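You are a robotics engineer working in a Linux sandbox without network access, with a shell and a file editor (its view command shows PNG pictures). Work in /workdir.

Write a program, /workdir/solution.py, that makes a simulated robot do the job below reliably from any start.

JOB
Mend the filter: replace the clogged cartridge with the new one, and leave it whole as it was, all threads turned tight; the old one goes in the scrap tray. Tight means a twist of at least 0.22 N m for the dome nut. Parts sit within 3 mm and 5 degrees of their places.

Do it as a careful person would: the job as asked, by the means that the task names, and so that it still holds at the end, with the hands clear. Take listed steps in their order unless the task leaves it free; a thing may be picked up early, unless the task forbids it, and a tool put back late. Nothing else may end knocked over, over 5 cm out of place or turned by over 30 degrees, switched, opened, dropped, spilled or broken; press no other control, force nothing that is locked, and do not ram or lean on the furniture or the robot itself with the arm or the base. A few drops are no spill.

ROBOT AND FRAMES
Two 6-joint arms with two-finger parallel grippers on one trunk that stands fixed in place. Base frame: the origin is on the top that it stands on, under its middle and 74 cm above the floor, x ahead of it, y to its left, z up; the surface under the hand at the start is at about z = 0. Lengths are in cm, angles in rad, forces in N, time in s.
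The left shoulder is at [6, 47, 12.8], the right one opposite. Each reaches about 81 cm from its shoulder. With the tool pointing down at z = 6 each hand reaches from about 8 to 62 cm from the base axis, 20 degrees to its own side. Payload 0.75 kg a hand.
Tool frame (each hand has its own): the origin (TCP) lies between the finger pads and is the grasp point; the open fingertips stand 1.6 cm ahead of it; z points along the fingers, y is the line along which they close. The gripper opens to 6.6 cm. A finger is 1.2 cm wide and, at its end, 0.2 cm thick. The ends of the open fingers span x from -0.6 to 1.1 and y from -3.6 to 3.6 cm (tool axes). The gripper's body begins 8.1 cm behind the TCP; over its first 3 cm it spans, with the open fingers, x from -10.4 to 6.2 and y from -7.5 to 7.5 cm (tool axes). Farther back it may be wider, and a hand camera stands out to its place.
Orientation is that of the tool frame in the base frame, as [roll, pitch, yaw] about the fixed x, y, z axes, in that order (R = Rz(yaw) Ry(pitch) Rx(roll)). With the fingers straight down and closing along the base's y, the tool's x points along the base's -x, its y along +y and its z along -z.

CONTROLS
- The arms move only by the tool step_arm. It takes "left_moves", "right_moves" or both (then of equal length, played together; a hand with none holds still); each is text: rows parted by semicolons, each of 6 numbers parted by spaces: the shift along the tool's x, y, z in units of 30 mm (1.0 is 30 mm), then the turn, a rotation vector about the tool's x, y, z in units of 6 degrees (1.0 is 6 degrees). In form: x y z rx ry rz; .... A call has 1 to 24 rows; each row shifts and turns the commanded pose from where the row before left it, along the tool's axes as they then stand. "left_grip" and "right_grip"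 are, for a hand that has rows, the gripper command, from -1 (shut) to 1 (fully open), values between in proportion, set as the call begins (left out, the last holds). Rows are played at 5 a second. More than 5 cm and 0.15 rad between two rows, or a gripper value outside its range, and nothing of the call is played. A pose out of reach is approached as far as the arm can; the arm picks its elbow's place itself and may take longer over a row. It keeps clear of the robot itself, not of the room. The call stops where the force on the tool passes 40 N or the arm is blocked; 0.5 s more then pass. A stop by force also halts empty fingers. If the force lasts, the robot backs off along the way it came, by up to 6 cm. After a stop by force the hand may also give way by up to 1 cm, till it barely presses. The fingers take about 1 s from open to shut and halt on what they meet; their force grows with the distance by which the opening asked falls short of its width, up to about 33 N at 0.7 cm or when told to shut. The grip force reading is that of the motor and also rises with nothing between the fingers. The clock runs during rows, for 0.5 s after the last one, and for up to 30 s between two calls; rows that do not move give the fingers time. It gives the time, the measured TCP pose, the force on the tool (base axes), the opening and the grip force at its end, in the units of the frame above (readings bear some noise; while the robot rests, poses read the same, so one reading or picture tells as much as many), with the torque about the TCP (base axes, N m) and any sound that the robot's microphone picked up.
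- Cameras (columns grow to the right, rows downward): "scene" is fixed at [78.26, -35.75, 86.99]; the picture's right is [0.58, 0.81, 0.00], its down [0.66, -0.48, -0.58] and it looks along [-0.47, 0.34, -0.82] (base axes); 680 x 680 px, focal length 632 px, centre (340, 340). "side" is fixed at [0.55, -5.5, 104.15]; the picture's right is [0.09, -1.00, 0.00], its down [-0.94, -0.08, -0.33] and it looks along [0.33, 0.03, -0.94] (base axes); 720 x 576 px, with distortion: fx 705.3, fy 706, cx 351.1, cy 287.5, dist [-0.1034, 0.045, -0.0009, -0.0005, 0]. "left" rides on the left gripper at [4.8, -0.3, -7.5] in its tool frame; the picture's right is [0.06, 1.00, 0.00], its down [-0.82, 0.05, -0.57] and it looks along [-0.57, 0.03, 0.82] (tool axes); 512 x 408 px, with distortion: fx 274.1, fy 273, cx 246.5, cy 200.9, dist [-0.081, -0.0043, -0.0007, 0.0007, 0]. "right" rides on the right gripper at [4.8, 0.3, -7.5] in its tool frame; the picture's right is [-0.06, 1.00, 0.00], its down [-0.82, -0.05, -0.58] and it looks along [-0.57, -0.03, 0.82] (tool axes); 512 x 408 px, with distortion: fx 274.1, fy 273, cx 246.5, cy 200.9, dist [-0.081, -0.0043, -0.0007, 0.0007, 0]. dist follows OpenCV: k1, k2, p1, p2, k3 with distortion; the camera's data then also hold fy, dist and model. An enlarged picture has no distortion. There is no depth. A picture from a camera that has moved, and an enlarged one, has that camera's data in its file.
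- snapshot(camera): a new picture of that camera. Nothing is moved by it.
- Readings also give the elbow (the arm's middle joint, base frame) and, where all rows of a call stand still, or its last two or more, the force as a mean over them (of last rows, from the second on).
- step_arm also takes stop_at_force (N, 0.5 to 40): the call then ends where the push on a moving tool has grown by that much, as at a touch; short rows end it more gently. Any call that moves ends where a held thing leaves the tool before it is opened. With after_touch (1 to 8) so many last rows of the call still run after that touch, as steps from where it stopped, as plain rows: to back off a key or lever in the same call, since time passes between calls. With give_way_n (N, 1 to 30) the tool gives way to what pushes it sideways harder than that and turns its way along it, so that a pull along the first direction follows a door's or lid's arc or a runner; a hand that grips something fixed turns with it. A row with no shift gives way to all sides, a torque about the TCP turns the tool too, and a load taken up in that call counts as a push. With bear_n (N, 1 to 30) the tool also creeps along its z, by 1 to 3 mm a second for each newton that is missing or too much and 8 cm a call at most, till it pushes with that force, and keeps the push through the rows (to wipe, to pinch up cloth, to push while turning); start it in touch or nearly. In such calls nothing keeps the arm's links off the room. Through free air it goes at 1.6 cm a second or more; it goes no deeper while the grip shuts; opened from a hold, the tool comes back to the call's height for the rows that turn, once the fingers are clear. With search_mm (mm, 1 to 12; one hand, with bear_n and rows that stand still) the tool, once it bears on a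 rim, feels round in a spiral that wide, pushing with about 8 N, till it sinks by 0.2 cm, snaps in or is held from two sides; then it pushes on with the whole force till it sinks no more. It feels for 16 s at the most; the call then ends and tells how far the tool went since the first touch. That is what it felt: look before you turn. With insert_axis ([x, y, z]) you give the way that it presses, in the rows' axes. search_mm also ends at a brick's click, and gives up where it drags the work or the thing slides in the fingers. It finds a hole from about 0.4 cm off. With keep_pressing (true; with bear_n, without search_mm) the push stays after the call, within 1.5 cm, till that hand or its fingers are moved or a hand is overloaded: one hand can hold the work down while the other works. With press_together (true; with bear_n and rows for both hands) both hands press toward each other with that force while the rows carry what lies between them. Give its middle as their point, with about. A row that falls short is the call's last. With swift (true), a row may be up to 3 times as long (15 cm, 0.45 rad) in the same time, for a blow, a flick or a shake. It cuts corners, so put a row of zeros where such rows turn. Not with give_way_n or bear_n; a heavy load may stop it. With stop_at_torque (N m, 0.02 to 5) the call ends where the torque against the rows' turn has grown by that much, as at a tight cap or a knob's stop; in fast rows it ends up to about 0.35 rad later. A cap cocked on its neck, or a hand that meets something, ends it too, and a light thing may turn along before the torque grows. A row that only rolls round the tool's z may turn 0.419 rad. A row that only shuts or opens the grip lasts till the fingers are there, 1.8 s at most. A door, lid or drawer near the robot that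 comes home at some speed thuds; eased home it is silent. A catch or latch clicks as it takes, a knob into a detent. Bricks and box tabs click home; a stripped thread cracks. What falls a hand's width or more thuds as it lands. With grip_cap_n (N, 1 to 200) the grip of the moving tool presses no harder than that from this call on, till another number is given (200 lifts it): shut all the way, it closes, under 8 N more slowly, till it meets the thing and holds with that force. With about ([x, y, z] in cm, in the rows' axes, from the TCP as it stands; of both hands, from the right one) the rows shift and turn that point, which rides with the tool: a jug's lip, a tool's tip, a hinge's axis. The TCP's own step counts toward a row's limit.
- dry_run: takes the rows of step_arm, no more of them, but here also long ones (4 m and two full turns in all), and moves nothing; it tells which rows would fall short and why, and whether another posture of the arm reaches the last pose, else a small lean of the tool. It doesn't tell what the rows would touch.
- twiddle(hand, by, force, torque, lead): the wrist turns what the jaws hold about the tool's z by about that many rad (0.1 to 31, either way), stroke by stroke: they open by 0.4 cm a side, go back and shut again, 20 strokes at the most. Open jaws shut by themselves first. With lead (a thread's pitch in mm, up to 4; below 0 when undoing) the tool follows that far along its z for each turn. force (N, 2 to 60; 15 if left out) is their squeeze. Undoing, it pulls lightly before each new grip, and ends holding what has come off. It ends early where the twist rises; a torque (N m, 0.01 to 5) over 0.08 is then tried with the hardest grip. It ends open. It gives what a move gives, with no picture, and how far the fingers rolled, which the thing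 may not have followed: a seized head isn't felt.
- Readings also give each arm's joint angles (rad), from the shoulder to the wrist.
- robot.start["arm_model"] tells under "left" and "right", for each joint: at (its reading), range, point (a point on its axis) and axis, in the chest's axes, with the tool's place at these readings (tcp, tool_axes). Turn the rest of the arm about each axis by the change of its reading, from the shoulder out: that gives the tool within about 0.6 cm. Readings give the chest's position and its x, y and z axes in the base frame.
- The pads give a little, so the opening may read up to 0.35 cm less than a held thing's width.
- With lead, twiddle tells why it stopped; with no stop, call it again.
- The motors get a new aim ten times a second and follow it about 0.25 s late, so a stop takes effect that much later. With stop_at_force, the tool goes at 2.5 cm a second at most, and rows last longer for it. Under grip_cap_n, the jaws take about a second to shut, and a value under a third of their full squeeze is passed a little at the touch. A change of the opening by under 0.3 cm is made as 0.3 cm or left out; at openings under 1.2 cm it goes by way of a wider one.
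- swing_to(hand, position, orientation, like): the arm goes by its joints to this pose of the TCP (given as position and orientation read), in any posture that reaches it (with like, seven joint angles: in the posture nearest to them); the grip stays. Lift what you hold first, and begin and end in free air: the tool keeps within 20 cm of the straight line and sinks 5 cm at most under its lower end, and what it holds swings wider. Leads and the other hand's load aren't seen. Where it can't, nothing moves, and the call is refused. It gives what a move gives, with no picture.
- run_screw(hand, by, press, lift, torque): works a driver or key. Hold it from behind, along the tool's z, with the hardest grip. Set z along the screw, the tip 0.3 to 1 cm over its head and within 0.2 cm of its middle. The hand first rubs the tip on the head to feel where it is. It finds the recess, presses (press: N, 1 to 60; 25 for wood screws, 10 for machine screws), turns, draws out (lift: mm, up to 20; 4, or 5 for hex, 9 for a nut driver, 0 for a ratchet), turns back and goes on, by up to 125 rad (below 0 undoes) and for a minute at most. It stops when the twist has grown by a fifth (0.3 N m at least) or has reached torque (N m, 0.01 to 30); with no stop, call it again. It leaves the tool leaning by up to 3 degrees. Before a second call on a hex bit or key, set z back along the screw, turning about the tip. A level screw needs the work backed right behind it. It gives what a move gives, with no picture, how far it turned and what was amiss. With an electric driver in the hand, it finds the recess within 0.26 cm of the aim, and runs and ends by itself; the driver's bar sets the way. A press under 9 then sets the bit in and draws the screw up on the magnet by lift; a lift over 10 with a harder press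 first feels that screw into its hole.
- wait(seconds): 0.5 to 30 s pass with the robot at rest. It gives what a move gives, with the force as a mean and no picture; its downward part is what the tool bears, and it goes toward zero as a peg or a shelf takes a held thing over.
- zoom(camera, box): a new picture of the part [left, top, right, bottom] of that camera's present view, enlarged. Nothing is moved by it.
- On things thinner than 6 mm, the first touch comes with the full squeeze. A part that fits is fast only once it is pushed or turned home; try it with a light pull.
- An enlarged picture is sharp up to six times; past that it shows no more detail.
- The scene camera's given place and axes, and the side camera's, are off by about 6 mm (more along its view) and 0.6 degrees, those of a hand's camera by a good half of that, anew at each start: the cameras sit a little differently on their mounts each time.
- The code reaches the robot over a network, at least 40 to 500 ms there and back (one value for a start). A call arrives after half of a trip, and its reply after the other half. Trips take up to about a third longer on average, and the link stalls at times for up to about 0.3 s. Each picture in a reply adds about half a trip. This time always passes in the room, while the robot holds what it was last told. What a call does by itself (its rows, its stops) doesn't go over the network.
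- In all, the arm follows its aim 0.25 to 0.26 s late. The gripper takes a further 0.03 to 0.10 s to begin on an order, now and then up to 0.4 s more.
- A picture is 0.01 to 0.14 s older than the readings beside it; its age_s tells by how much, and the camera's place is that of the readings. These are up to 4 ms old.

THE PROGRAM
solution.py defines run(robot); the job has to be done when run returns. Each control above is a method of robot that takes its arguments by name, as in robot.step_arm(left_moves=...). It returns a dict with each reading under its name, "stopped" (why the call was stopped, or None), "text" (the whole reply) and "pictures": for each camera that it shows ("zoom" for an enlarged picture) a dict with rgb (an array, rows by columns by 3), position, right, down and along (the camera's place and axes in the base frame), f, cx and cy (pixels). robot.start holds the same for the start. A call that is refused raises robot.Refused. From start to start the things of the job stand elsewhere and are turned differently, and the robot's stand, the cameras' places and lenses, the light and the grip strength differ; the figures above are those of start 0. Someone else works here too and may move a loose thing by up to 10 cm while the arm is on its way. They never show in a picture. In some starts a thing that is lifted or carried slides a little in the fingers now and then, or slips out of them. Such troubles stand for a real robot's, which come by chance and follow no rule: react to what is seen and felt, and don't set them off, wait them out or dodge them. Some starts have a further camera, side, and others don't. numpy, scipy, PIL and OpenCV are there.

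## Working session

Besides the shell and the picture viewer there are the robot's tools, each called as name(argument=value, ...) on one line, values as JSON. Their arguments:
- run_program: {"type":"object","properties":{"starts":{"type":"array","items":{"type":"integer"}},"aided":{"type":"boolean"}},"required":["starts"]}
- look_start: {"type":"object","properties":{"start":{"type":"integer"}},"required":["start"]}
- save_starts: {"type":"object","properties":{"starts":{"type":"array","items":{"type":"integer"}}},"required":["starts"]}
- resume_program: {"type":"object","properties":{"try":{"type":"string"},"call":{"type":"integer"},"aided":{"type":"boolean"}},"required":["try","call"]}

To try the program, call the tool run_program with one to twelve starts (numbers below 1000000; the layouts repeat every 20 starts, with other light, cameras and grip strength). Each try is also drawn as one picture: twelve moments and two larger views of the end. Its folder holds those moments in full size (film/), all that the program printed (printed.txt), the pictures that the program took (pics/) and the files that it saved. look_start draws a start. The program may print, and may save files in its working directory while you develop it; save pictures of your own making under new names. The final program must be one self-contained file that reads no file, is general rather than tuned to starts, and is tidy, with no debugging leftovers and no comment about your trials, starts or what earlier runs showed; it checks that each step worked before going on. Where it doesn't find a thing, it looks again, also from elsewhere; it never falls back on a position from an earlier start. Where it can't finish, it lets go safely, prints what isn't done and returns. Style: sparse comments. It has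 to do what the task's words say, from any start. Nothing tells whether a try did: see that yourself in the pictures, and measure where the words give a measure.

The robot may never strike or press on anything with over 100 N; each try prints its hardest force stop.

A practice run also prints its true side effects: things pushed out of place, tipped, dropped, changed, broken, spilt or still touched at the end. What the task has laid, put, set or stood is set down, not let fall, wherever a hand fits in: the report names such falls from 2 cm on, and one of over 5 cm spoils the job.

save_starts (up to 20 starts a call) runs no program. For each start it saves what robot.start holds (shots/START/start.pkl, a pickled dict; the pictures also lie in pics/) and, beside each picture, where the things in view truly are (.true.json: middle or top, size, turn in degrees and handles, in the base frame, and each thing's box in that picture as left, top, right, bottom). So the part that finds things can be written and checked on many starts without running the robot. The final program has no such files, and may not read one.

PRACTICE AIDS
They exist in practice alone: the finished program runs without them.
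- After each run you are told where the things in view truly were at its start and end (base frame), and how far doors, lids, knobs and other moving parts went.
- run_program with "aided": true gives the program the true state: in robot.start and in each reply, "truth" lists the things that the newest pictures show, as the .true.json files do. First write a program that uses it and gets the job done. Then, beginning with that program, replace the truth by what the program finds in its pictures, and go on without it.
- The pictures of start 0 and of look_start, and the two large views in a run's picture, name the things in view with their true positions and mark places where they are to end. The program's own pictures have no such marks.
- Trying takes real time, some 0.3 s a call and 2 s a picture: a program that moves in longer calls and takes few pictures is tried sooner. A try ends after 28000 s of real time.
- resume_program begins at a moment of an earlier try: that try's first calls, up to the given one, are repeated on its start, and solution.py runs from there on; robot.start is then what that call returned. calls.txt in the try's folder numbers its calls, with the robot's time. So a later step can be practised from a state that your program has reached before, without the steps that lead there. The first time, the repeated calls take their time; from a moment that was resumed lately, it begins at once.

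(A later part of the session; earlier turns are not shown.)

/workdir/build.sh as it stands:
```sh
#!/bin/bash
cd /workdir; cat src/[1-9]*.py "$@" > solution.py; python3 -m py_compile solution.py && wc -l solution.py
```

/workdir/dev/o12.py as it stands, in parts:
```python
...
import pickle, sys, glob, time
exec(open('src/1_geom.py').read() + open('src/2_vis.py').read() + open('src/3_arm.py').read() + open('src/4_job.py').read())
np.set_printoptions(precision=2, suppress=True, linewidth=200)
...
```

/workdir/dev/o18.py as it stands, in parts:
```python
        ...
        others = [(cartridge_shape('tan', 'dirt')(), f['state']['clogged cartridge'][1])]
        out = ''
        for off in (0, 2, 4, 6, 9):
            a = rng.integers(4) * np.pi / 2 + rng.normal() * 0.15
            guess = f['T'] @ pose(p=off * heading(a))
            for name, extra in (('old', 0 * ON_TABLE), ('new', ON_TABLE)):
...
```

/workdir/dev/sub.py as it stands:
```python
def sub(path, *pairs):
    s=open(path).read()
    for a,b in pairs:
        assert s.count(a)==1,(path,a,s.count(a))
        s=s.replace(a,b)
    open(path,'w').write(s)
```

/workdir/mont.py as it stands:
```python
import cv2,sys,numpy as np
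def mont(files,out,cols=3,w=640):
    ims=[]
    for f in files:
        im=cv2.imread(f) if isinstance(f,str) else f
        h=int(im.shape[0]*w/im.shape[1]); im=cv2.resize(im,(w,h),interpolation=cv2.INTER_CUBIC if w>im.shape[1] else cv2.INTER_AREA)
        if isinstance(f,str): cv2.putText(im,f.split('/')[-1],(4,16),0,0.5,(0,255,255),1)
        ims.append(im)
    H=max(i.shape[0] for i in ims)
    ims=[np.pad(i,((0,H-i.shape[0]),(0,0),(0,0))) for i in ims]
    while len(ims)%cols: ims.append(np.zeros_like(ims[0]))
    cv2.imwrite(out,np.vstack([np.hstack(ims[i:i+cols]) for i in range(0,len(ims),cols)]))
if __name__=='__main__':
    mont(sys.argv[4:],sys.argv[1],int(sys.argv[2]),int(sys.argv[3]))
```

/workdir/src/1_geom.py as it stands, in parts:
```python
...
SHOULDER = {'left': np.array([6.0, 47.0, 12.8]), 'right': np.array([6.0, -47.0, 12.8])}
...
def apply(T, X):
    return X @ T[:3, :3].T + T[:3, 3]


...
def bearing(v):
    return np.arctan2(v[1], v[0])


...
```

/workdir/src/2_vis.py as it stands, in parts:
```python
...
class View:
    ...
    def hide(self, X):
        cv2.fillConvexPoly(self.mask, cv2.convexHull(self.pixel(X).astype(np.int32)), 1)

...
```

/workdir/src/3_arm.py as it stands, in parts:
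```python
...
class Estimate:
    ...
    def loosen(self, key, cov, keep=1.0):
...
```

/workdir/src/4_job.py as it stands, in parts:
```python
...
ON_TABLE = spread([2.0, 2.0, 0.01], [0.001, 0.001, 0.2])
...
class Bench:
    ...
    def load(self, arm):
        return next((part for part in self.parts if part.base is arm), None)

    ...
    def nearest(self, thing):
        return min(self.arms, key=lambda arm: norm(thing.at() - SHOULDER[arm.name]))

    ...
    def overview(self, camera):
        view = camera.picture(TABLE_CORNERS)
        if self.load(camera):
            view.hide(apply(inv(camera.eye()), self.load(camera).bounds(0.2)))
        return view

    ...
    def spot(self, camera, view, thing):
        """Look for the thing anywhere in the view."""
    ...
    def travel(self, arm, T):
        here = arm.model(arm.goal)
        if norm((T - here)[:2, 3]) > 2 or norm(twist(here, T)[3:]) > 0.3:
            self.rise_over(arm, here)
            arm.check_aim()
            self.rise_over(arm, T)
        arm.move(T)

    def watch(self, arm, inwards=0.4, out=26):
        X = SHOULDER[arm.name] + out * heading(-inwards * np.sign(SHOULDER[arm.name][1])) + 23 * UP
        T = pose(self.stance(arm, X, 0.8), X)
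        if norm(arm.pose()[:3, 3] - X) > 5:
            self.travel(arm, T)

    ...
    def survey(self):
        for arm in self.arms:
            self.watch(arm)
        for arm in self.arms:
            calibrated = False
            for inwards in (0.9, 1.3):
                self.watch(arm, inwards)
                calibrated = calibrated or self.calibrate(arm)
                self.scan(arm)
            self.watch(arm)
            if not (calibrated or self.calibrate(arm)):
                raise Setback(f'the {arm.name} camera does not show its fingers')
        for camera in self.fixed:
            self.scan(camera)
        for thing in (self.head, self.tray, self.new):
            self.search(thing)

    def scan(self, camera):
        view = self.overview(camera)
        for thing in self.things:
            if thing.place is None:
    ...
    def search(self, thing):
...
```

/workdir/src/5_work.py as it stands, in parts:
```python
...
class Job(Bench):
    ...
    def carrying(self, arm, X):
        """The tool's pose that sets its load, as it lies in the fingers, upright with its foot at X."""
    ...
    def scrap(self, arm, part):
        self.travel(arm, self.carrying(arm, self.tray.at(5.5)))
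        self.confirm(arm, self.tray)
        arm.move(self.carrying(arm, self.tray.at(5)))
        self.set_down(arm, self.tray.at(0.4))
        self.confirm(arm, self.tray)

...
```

```bash
cd /workdir && python3 - <<'E'
import sys; sys.path.insert(0,'dev')
from sub import sub
sub('dev/o18.py', ("        out = ''\n", """        out = ''
        F = [g['T'] for g in d['fits'] if g['name'] == 'fingers' and d['views'][g['view']]['cam'] == v['cam']][0]
        for s in (-1, 1): view.hide(apply(F, (FINGER_BOUNDS + [0, 1.75, 0]) * [1, s, 1]))
"""))
E
timeout 550 python3 dev/o18.py
```

```text
039_start120  | 0 good 0.84/65 0.1 | 2 good 0.84/65 0.1 | 4 good 0.84/65 0.1 | 6 good 0.84/65 0.1 | 9 good 0.84/65 0.1
039_start121  | 0 good 0.92/66 0.1 | 2 good 0.92/66 0.1 | 4 good 0.92/66 0.1 | 6 good 0.92/66 0.1 | 9 rej 0.00/0 9.0
039_start122  | 0 good 0.93/65 0.1 | 2 good 0.93/65 0.1 | 4 good 0.93/65 0.0 | 6 good 0.93/65 0.1 | 9 good 0.93/65 0.1
039_start123  | 0 good 0.93/63 0.1 | 2 good 0.93/63 0.1 | 4 good 0.93/64 0.1 | 6 good 0.93/63 0.1 | 9 rej 0.00/0 9.0
039_start124  | 0 good 0.99/68 0.0 | 2 good 0.99/68 0.0 | 4 good 0.97/67 0.0 | 6 rej 0.00/0 6.0 | 9 rej 0.15/2 8.9
039_start125  | 0 good 0.98/62 0.0 | 2 good 0.82/51 0.3 | 4 good 0.83/53 0.3 | 6 good 0.82/51 0.3 | 9 rej 0.72/31 3.9
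039_start126  | 0 good 1.00/71 0.0 | 2 good 1.00/71 0.0 | 4 good 1.00/71 0.0 | 6 good 1.00/71 0.0 | 9 good 1.00/71 0.0
039_start127  | 0 good 0.87/62 0.3 | 2 good 0.87/62 0.3 | 4 good 0.87/62 0.3 | 6 good 0.87/61 0.3 | 9 good 1.00/68 0.8
039_start128  | 0 good 0.93/67 0.0 | 2 good 0.93/67 0.0 | 4 good 0.93/67 0.0 | 6 good 0.93/67 0.0 | 9 good 0.93/68 0.0
039_start129  | 0 good 0.97/69 0.0 | 2 good 0.97/69 0.0 | 4 good 0.97/70 0.0 | 6 rej 0.61/36 2.3 | 9 rej 0.00/0 9.0
040_start126  | 0 good 1.00/71 0.0 | 2 good 1.00/71 0.0 | 4 good 1.00/71 0.0 | 6 good 1.00/71 0.0 | 9 good 1.00/71 0.0
040_start130  | 0 good 0.95/60 0.0 | 2 good 0.95/60 0.0 | 4 good 0.94/59 0.0 | 6 rej 0.54/34 2.7 | 9 good 0.86/56 0.4
040_start131  | 0 good 0.99/70 0.0 | 2 good 0.99/70 0.0 | 4 good 0.99/70 0.0 | 6 good 0.94/67 0.1 | 9 good 0.94/67 0.1
040_start132  | 0 good 0.74/51 0.0 | 2 good 0.74/50 0.0 | 4 good 0.74/50 0.0 | 6 good 0.74/50 0.0 | 9 rej 0.00/0 9.0
040_start133  | 0 good 0.87/59 0.1 | 2 good 0.87/59 0.1 | 4 good 0.87/59 0.1 | 6 good 0.87/59 0.1 | 9 good 0.87/59 0.1
040_start134  | 0 good 0.84/65 0.1 | 2 good 0.84/65 0.1 | 4 good 0.84/65 0.1 | 6 good 0.84/65 0.1 | 9 rej 0.00/0 9.0
040_start135  | 0 good 0.90/61 0.1 | 2 good 0.90/61 0.1 | 4 rej 0.00/0 4.0 | 6 good 0.90/61 0.1 | 9 good 0.90/61 0.1
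040_start136  | 0 good 1.00/71 0.0 | 2 good 1.00/70 0.0 | 4 good 1.00/71 0.0 | 6 good 1.00/71 0.0 | 9 good 1.00/70 0.0
040_start137  | 0 good 0.99/72 0.0 | 2 good 0.99/72 0.0 | 4 good 0.99/72 0.0 | 6 good 0.99/72 0.0 | 9 rej 0.74/31 3.4
040_start138  | 0 good 0.96/70 0.0 | 2 good 0.96/70 0.0 | 4 good 0.96/70 0.0 | 6 good 0.92/67 0.1 | 9 good 0.99/72 0.0
('new', 0) {'good': 20, 'rej': 0, 'BAD': 0}
('new', 2) {'good': 20, 'rej': 0, 'BAD': 0}
('new', 4) {'good': 19, 'rej': 1, 'BAD': 0}
('new', 6) {'good': 17, 'rej': 3, 'BAD': 0}
('new', 9) {'good': 12, 'rej': 8, 'BAD': 0}
('old', 0) {'good': 20, 'rej': 0, 'BAD': 0}
('old', 2) {'good': 20, 'rej': 0, 'BAD': 0}
('old', 4) {'good': 17, 'rej': 2, 'BAD': 1}
('old', 6) {'good': 8, 'rej': 12, 'BAD': 0}
('old', 9) {'good': 1, 'rej': 19, 'BAD': 0}
```

```bash
cd /workdir && python3 - <<'E'
import sys; sys.path.insert(0,'dev')
from sub import sub
sub('src/5_work.py', ("""        self.travel(arm, self.carrying(arm, self.tray.at(5.5)))
""","""        self.travel(arm, self.carrying(arm, self.tray.at(5.5)))
        self.known.loosen(self.tray, ON_TABLE)
"""))
sub('src/4_job.py', ("""        for thing in (self.head, self.tray, self.new):
            self.search(thing)
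""","""        for thing in (self.head, self.tray, self.new):
            self.search(thing)
        arm = self.nearest(self.tray)
        self.watch(arm, abs(bearing(self.tray.at() - SHOULDER[arm.name])))
        self.spot(arm, self.overview(arm), self.tray)
"""))
E
grep "scrap tray" runs/040_start132/printed.txt | cut -c1-60; f=$(grep "scrap tray" runs/040_start132/printed.txt | tail -2 | awk '{print $3}' | tr '\n' ' '); python3 dev/show.py t132 2 600 040_start132 $f
```

```text
  t22 v3 f2 left scrap tray NO 0.74/80 jump [ 0. -0. -0.] at
  t22 v4 f3 left scrap tray ok 0.78/77 jump [-0.42  4.91 -0.
  t332 v44 f39 right scrap tray ok 0.74/50 jump [-0.18  0.16
  t344 v47 f42 right scrap tray ok 0.90/75 jump [0.06 0.05 0
```

View /workdir/my/t132.png

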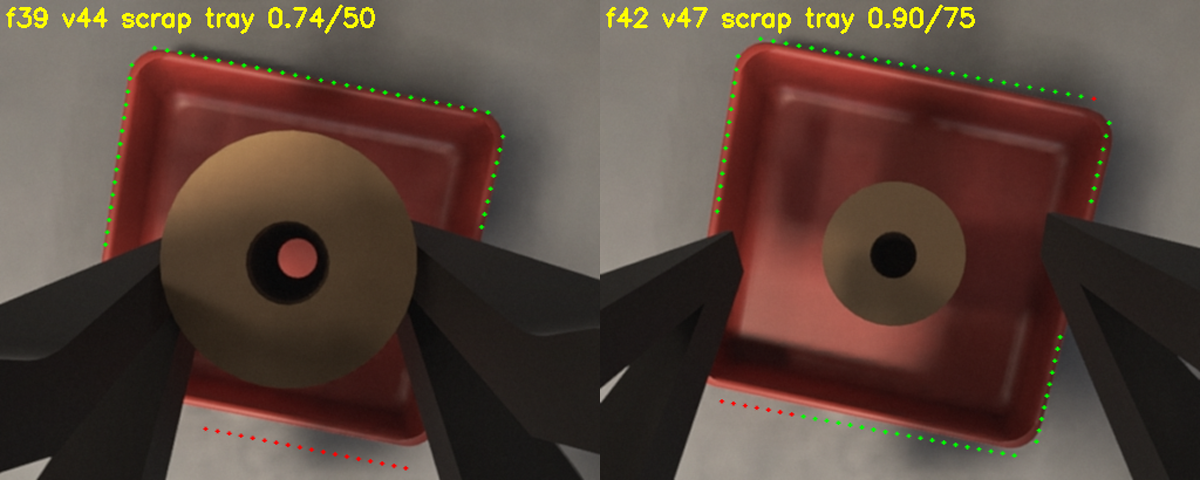

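```bash
cd /workdir && python3 - <<'E'
import glob,json,collections
S=collections.defaultdict(dict)
for p in glob.glob('shots/*/pics/*.true.json')+glob.glob('shots/*/*.true.json'):
    d=json.load(open(p)); d=d if isinstance(d,list) else d.get('things',d)
    for t in d:
        S[t['name']][int(p.split('/')[1])%20]=tuple(t.get('size',()))
for n,v in S.items():
    if len(set(v.values()))>1: print(n,sorted(v.items()))
    else: print(n,len(v),set(v.values()))
E
```

```text
filter head 20 {(17.0, 12.0, 15.9)}
new cartridge 20 {(3.8, 3.8, 8.0)}
pressure disc 20 {(4.7, 4.7, 1.2)}
filter dome 20 {(5.6, 5.6, 10.7)}
dome nut 20 {(3.4, 3.4, 1.5)}
clogged cartridge 20 {(3.8, 3.8, 8.0)}
scrap 20 {(13.2, 12.2)}
scrap tray 20 {(14.0, 13.0, 3.5)}
filter leaflet 20 {(42.0, 19.3, 26.5)}
```

```bash
cd /workdir && ./build.sh && awk 'length>120' solution.py; grep -c "pickle\|open(\|truth" solution.py; python3 -c "import solution"; cp -r src old/src_h
```

```text
1480 solution.py
0
```

run_program(starts=[220,221,222,223,224,225,226,227,228,229,234,230])

```text
start 220: the program ran to its end; ended at 845 s after 431 calls; force stops 0; side effects: none; picture: runs/047_start220/film.png
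truly, at the start (base frame, cm): filter head middle [36.6, -4.2, 8.0], turned -110.0 degrees; new cartridge middle [33.8, 13.0, 4.0], turned -73.0 degrees; pressure disc middle [36.6, -4.2, 13.4], turned -110.0 degrees; filter dome middle [36.6, -4.2, 9.4], turned -110.0 degrees; dome nut middle [36.6, -4.2, 15.4], turned -110.0 degrees; clogged cartridge middle [36.6, -4.2, 8.8], turned -110.0 degrees; scrap top [37.0, -33.3, 0.4], turned -116.0 degrees; scrap tray middle [37.0, -33.3, 1.8], turned -116.0 degrees; filter leaflet middle [58.0, 17.3, 13.3], turned -93.0 degrees
truly, at the end (base frame, cm): filter head middle [36.6, -4.2, 8.0], turned -110.0 degrees; new cartridge middle [36.7, -4.2, 8.8], turned -84.0 degrees; pressure disc middle [36.7, -4.1, 13.4], turned -119.0 degrees; filter dome middle [36.6, -4.1, 9.4], turned -110.0 degrees; dome nut middle [36.6, -4.2, 15.4], turned -18.0 degrees; clogged cartridge middle [37.5, -32.8, 4.4], turned -134.0 degrees; scrap top [37.0, -33.3, 0.4], turned -116.0 degrees; scrap tray middle [37.0, -33.3, 1.8], turned -116.0 degrees; filter leaflet middle [58.0, 17.3, 13.3], turned -93.0 degrees
The filter is mended.

start 221: the program ran to its end; ended at 852 s after 468 calls; force stops 0; side effects: none; picture: runs/047_start221/film.png
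truly, at the start (base frame, cm): filter head middle [31.5, -1.8, 8.0], turned -94.0 degrees; new cartridge middle [27.0, 18.9, 4.0], turned -121.0 degrees; pressure disc middle [31.5, -1.8, 13.4], turned -94.0 degrees; filter dome middle [31.5, -1.8, 9.4], turned -94.0 degrees; dome nut middle [31.5, -1.8, 15.4], turned -94.0 degrees; clogged cartridge middle [31.5, -1.8, 8.8], turned -94.0 degrees; scrap top [30.9, -21.3, 0.4], turned -91.0 degrees; scrap tray middle [30.9, -21.3, 1.8], turned -91.0 degrees; filter leaflet middle [54.0, 30.7, 13.3], turned -91.0 degrees
truly, at the end (base frame, cm): filter head middle [31.5, -1.8, 8.0], turned -94.0 degrees; new cartridge middle [31.6, -1.9, 8.8], turned -125.0 degrees; pressure disc middle [31.5, -1.8, 13.4], turned -86.0 degrees; filter dome middle [31.5, -1.8, 9.4], turned -149.0 degrees; dome nut middle [31.5, -1.8, 15.4], turned 4.0 degrees; clogged cartridge middle [31.0, -20.8, 4.4], turned -108.0 degrees; scrap top [30.9, -21.3, 0.4], turned -91.0 degrees; filter leaflet middle [54.0, 30.7, 13.3], turned -91.0 degrees; scrap tray middle [30.9, -21.3, 1.8], turned -91.0 degrees
Setback: the right arm was stopped: stopped in row 6 (right hand): the held thing left the tool; the commanded pose is now the measured one.
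The filter is mended.

start 222: the program ran to its end; ended at 782 s after 427 calls; force stops 0; side effects: none; picture: runs/047_start222/film.png
truly, at the start (base frame, cm): filter head middle [29.3, 1.9, 8.0], turned -89.0 degrees; new cartridge middle [26.6, 25.5, 4.0], turned -94.0 degrees; pressure disc middle [29.3, 1.9, 13.4], turned -89.0 degrees; filter dome middle [29.3, 1.9, 9.4], turned -89.0 degrees; dome nut middle [29.3, 1.9, 15.4], turned -89.0 degrees; clogged cartridge middle [29.3, 1.9, 8.8], turned -89.0 degrees; scrap top [29.6, -16.9, 0.4], turned -83.0 degrees; scrap tray middle [29.6, -16.9, 1.8], turned -83.0 degrees; filter leaflet middle [51.1, 30.9, 13.3], turned -84.0 degrees
truly, at the end (base frame, cm): filter head middle [29.3, 1.9, 8.0], turned -89.0 degrees; new cartridge middle [29.4, 1.8, 8.8], turned -112.0 degrees; pressure disc middle [29.4, 1.9, 13.4], turned -89.0 degrees; filter dome middle [29.4, 1.9, 9.4], turned -88.0 degrees; dome nut middle [29.3, 1.9, 15.4], turned -136.0 degrees; clogged cartridge middle [29.7, -16.8, 4.4], turned -101.0 degrees; scrap top [29.6, -16.9, 0.4], turned -83.0 degrees; filter leaflet middle [51.1, 30.9, 13.3], turned -84.0 degrees; scrap tray middle [29.6, -16.9, 1.8], turned -83.0 degrees
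The filter is mended.

start 223: the program ran to its end; ended at 933 s after 526 calls; force stops 0; side effects: none; picture: runs/047_start223/film.png
truly, at the start (base frame, cm): filter head middle [34.6, 0.0, 8.0], turned -96.0 degrees; new cartridge middle [33.5, 20.9, 4.0], turned -96.0 degrees; pressure disc middle [34.6, 0.0, 13.4], turned -96.0 degrees; filter dome middle [34.6, 0.0, 9.4], turned -96.0 degrees; dome nut middle [34.6, 0.0, 15.4], turned -96.0 degrees; clogged cartridge middle [34.6, 0.0, 8.8], turned -96.0 degrees; scrap top [39.0, -21.4, 0.4], turned -100.0 degrees; scrap tray middle [39.0, -21.4, 1.8], turned -100.0 degrees; filter leaflet middle [52.2, 33.5, 13.3], turned -97.0 degrees
truly, at the end (base frame, cm): filter head middle [34.6, 0.0, 8.0], turned -96.0 degrees; new cartridge middle [34.6, 0.0, 8.8], turned -112.0 degrees; pressure disc middle [34.6, 0.0, 13.4], turned -96.0 degrees; filter dome middle [34.6, 0.1, 9.4], turned -99.0 degrees; dome nut middle [34.6, 0.0, 15.4], turned -4.0 degrees; clogged cartridge middle [39.1, -21.2, 4.4], turned -117.0 degrees; scrap top [39.0, -21.4, 0.4], turned -100.0 degrees; filter leaflet middle [52.2, 33.5, 13.3], turned -97.0 degrees; scrap tray middle [39.0, -21.4, 1.8], turned -100.0 degrees
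The filter is mended.

start 224: the program ran to its end; ended at 844 s after 464 calls; force stops 0; side effects: none; picture: runs/047_start224/film.png
truly, at the start (base frame, cm): filter head middle [36.7, 3.1, 8.0], turned -76.0 degrees; new cartridge middle [32.9, 20.2, 4.0], turned -99.0 degrees; pressure disc middle [36.7, 3.1, 13.4], turned -76.0 degrees; filter dome middle [36.7, 3.1, 9.4], turned -76.0 degrees; dome nut middle [36.7, 3.1, 15.4], turned -76.0 degrees; clogged cartridge middle [36.7, 3.1, 8.8], turned -76.0 degrees; scrap top [31.9, -23.0, 0.4], turned -93.0 degrees; scrap tray middle [31.9, -23.0, 1.8], turned -93.0 degrees; filter leaflet middle [59.6, 29.0, 13.3], turned -92.0 degrees
truly, at the end (base frame, cm): filter head middle [36.7, 3.1, 8.0], turned -76.0 degrees; new cartridge middle [36.7, 3.0, 8.8], turned -110.0 degrees; pressure disc middle [36.7, 3.0, 13.4], turned -75.0 degrees; filter dome middle [36.6, 3.1, 9.4], turned -47.0 degrees; dome nut middle [36.7, 3.1, 15.4], turned 18.0 degrees; clogged cartridge middle [31.8, -22.9, 4.4], turned -91.0 degrees; scrap top [31.9, -23.0, 0.4], turned -93.0 degrees; scrap tray middle [31.9, -23.0, 1.8], turned -93.0 degrees; filter leaflet middle [59.6, 29.0, 13.3], turned -92.0 degrees
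truly, parts that move: brown mailer left inner wall turns from 90 (shut) to 0 (open) degrees: 0 at the start, 0 to 0 on the way, 0 at the end
The filter is mended.

start 225: the program ran to its end; ended at 906 s after 411 calls; force stops 0; side effects: none; picture: runs/047_start225/film.png
truly, at the start (base frame, cm): filter head middle [22.0, 1.5, 8.0], turned -110.0 degrees; new cartridge middle [17.0, 18.6, 4.0], turned -73.0 degrees; pressure disc middle [22.0, 1.5, 13.4], turned -110.0 degrees; filter dome middle [22.0, 1.5, 9.4], turned -110.0 degrees; dome nut middle [22.0, 1.5, 15.4], turned -110.0 degrees; clogged cartridge middle [22.0, 1.5, 8.8], turned -110.0 degrees; scrap top [16.3, -25.4, 0.4], turned -107.0 degrees; filter leaflet middle [43.8, 30.3, 13.3], turned -93.0 degrees; scrap tray middle [16.3, -25.4, 1.8], turned -107.0 degrees
truly, at the end (base frame, cm): filter head middle [22.0, 1.5, 8.0], turned -110.0 degrees; new cartridge middle [22.0, 1.4, 8.8], turned -74.0 degrees; pressure disc middle [22.0, 1.5, 13.4], turned -106.0 degrees; filter dome middle [22.0, 1.5, 9.4], turned -115.0 degrees; dome nut middle [22.0, 1.5, 15.4], turned -16.0 degrees; clogged cartridge middle [16.2, -25.1, 4.4], turned -117.0 degrees; scrap top [16.3, -25.4, 0.4], turned -107.0 degrees; filter leaflet middle [43.8, 30.3, 13.3], turned -93.0 degrees; scrap tray middle [16.3, -25.4, 1.8], turned -107.0 degrees
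The filter is mended.

start 226: the program ran to its end; ended at 1034 s after 519 calls; force stops 0; side effects: none; picture: runs/047_start226/film.png
truly, at the start (base frame, cm): filter head middle [35.3, 1.0, 8.0], turned -86.0 degrees; new cartridge middle [31.6, 15.5, 4.0], turned -90.0 degrees; pressure disc middle [35.3, 1.0, 13.4], turned -86.0 degrees; filter dome middle [35.3, 1.0, 9.4], turned -86.0 degrees; dome nut middle [35.3, 1.0, 15.4], turned -86.0 degrees; clogged cartridge middle [35.3, 1.0, 8.8], turned -86.0 degrees; scrap top [35.5, -30.8, 0.4], turned -98.0 degrees; scrap tray middle [35.5, -30.8, 1.8], turned -98.0 degrees; filter leaflet middle [58.8, 23.0, 13.3], turned -90.0 degrees
truly, at the end (base frame, cm): filter head middle [35.3, 1.0, 8.0], turned -86.0 degrees; new cartridge middle [35.4, 1.0, 8.8], turned -97.0 degrees; pressure disc middle [35.3, 1.0, 13.4], turned -82.0 degrees; filter dome middle [35.3, 1.0, 9.4], turned -95.0 degrees; dome nut middle [35.3, 1.0, 15.4], turned 40.0 degrees; clogged cartridge middle [35.6, -30.7, 4.4], turned -119.0 degrees; scrap top [35.5, -30.8, 0.4], turned -98.0 degrees; scrap tray middle [35.5, -30.8, 1.8], turned -98.0 degrees; filter leaflet middle [58.8, 23.0, 13.3], turned -90.0 degrees
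truly, parts that move: brown mailer left inner wall turns from 90 (shut) to 0 (open) degrees: 0 at the start, 0 to 0 on the way, 0 at the end
The filter is mended.

start 227: the program ran to its end; ended at 871 s after 497 calls; force stops 0; side effects: none; picture: runs/047_start227/film.png
truly, at the start (base frame, cm): filter head middle [37.7, 5.6, 8.0], turned -69.0 degrees; new cartridge middle [32.5, 23.4, 4.0], turned -68.0 degrees; pressure disc middle [37.7, 5.6, 13.4], turned -69.0 degrees; filter dome middle [37.7, 5.6, 9.4], turned -69.0 degrees; dome nut middle [37.7, 5.6, 15.4], turned -69.0 degrees; clogged cartridge middle [37.7, 5.6, 8.8], turned -69.0 degrees; scrap top [31.1, -22.6, 0.4], turned -82.0 degrees; scrap tray middle [31.1, -22.6, 1.8], turned -82.0 degrees; filter leaflet middle [58.5, 30.6, 13.3], turned -89.0 degrees
truly, at the end (base frame, cm): filter head middle [37.7, 5.6, 8.0], turned -69.0 degrees; new cartridge middle [37.7, 5.5, 8.8], turned -79.0 degrees; pressure disc middle [37.8, 5.6, 13.4], turned -72.0 degrees; filter dome middle [37.7, 5.5, 9.4], turned -68.0 degrees; dome nut middle [37.7, 5.6, 15.4], turned 29.0 degrees; clogged cartridge middle [31.2, -22.4, 4.4], turned -82.0 degrees; scrap top [31.1, -22.6, 0.4], turned -82.0 degrees; scrap tray middle [31.1, -22.6, 1.8], turned -82.0 degrees; filter leaflet middle [58.5, 30.6, 13.3], turned -89.0 degrees
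truly, parts that move: brown mailer left inner wall turns from 90 (shut) to 0 (open) degrees: 0 at the start, 0 to 0 on the way, 0 at the end
The filter is mended.

start 228: the program ran to its end; ended at 820 s after 435 calls; force stops 0; side effects: none; picture: runs/047_start228/film.png
truly, at the start (base frame, cm): filter head middle [25.5, 2.0, 8.0], turned -98.0 degrees; new cartridge middle [20.7, 24.9, 4.0], turned -112.0 degrees; pressure disc middle [25.5, 2.0, 13.4], turned -98.0 degrees; filter dome middle [25.5, 2.0, 9.4], turned -98.0 degrees; dome nut middle [25.5, 2.0, 15.4], turned -98.0 degrees; clogged cartridge middle [25.5, 2.0, 8.8], turned -98.0 degrees; scrap top [30.4, -20.8, 0.4], turned -119.0 degrees; scrap tray middle [30.4, -20.8, 1.8], turned -119.0 degrees; filter leaflet middle [43.8, 37.4, 13.3], turned -84.0 degrees
truly, at the end (base frame, cm): filter head middle [25.6, 2.1, 8.0], turned -97.0 degrees; new cartridge middle [25.6, 2.0, 8.8], turned -122.0 degrees; pressure disc middle [25.7, 2.2, 13.4], turned -98.0 degrees; filter dome middle [25.7, 2.1, 9.4], turned -97.0 degrees; dome nut middle [25.6, 2.1, 15.4], turned 5.0 degrees; clogged cartridge middle [30.4, -20.7, 4.4], turned -114.0 degrees; scrap top [30.4, -20.8, 0.4], turned -119.0 degrees; filter leaflet middle [43.8, 37.4, 13.3], turned -84.0 degrees; scrap tray middle [30.4, -20.8, 1.8], turned -119.0 degrees
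Setback: the scrap tray is not where it was thought to be.
The filter is mended.

start 229: the program ran to its end; ended at 863 s after 427 calls; force stops 0; side effects: none; picture: runs/047_start229/film.png
truly, at the start (base frame, cm): filter head middle [31.4, 5.7, 8.0], turned -77.0 degrees; new cartridge middle [26.8, 22.8, 4.0], turned -101.0 degrees; pressure disc middle [31.4, 5.7, 13.4], turned -77.0 degrees; filter dome middle [31.4, 5.7, 9.4], turned -77.0 degrees; dome nut middle [31.4, 5.7, 15.4], turned -77.0 degrees; clogged cartridge middle [31.4, 5.7, 8.8], turned -77.0 degrees; scrap top [30.0, -25.6, 0.4], turned -106.0 degrees; scrap tray middle [30.0, -25.6, 1.8], turned -106.0 degrees; filter leaflet middle [52.9, 31.8, 13.3], turned -86.0 degrees
truly, at the end (base frame, cm): filter head middle [31.4, 5.7, 8.0], turned -77.0 degrees; new cartridge middle [31.4, 5.7, 8.8], turned -111.0 degrees; pressure disc middle [31.4, 5.7, 13.4], turned -76.0 degrees; filter dome middle [31.4, 5.7, 9.4], turned -78.0 degrees; dome nut middle [31.4, 5.7, 15.4], turned 24.0 degrees; clogged cartridge middle [29.8, -25.4, 4.4], turned -104.0 degrees; scrap top [30.0, -25.6, 0.4], turned -106.0 degrees; scrap tray middle [30.0, -25.6, 1.8], turned -106.0 degrees; filter leaflet middle [52.9, 31.8, 13.3], turned -86.0 degrees
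The filter is mended.

start 234: the program ran to its end; ended at 887 s after 448 calls; force stops 0; side effects: none; picture: runs/047_start234/film.png
truly, at the start (base frame, cm): filter head middle [20.9, 2.8, 8.0], turned -87.0 degrees; new cartridge middle [17.8, 17.6, 4.0], turned -104.0 degrees; pressure disc middle [20.9, 2.8, 13.4], turned -87.0 degrees; filter dome middle [20.9, 2.8, 9.4], turned -87.0 degrees; dome nut middle [20.9, 2.8, 15.4], turned -87.0 degrees; clogged cartridge middle [20.9, 2.8, 8.8], turned -87.0 degrees; scrap top [23.6, -31.0, 0.4], turned -93.0 degrees; filter leaflet middle [40.8, 23.8, 13.3], turned -84.0 degrees; scrap tray middle [23.6, -31.0, 1.8], turned -93.0 degrees
truly, at the end (base frame, cm): filter head middle [21.0, 2.9, 8.0], turned -86.0 degrees; new cartridge middle [21.0, 2.9, 8.8], turned -106.0 degrees; pressure disc middle [21.0, 3.0, 13.4], turned -86.0 degrees; filter dome middle [21.1, 3.0, 9.4], turned -86.0 degrees; dome nut middle [21.0, 2.9, 15.4], turned -111.0 degrees; clogged cartridge middle [23.6, -30.6, 4.4], turned -115.0 degrees; scrap top [23.6, -31.0, 0.4], turned -93.0 degrees; filter leaflet middle [40.8, 23.8, 13.3], turned -84.0 degrees; scrap tray middle [23.6, -31.0, 1.8], turned -93.0 degrees
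The filter is mended.

start 230: the program ran to its end; ended at 864 s after 482 calls; force stops 0; side effects: none; picture: runs/047_start230/film.png
truly, at the start (base frame, cm): filter head middle [26.9, 12.8, 8.0], turned -86.0 degrees; new cartridge middle [21.7, 27.0, 4.0], turned -101.0 degrees; pressure disc middle [26.9, 12.8, 13.4], turned -86.0 degrees; filter dome middle [26.9, 12.8, 9.4], turned -86.0 degrees; dome nut middle [26.9, 12.8, 15.4], turned -86.0 degrees; clogged cartridge middle [26.9, 12.8, 8.8], turned -86.0 degrees; scrap top [23.3, -21.2, 0.4], turned -88.0 degrees; filter leaflet middle [47.8, 30.2, 13.3], turned -95.0 degrees; scrap tray middle [23.3, -21.2, 1.8], turned -88.0 degrees
truly, at the end (base frame, cm): filter head middle [26.9, 12.8, 8.0], turned -86.0 degrees; new cartridge middle [26.9, 12.7, 8.8], turned -110.0 degrees; pressure disc middle [26.9, 12.8, 13.4], turned -92.0 degrees; filter dome middle [26.9, 12.8, 9.4], turned -73.0 degrees; dome nut middle [26.9, 12.8, 15.4], turned 18.0 degrees; clogged cartridge middle [23.2, -21.1, 4.4], turned -100.0 degrees; scrap top [23.3, -21.2, 0.4], turned -88.0 degrees; filter leaflet middle [47.8, 30.2, 13.3], turned -95.0 degrees; scrap tray middle [23.3, -21.2, 1.8], turned -88.0 degrees
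Setback: the dome is not where it was thought to be.
The filter is mended.
```

```bash
cd /workdir; cp solution.py old/solution_h.py; for s in 222 234; do echo $s; tail -14 runs/047_start$s/calls.txt | tr '\n' ';'; echo; done; for s in 221 228 230; do ls runs/047_start$s/pics/*zoom.png | awk -F/ '{n=substr($4,1,3)+0; if(n>85&&n<375) print}' > /tmp/l; python3 mont.py my/m$s.png 11 170 $(cat /tmp/l); done
```

```text
222
414 758.4 s step_arm;415 759.1 s step_arm;416 759.9 s step_arm;417 760.7 s step_arm;418 761.4 s step_arm;419 762.6 s step_arm;420 762.6 s zoom;421 763.9 s zoom;422 766.6 s step_arm;423 767.4 s step_arm;424 772.8 s step_arm;425 778.1 s step_arm;426 781.3 s step_arm;427 782.0 s step_arm;
234
435 860.3 s step_arm;436 861.2 s step_arm;437 862.2 s step_arm;438 863.1 s step_arm;439 864.1 s step_arm;440 865.5 s step_arm;441 865.7 s zoom;442 867.2 s zoom;443 870.3 s step_arm;444 871.3 s step_arm;445 876.9 s step_arm;446 882.5 s step_arm;447 886.1 s step_arm;448 887.1 s step_arm;
```

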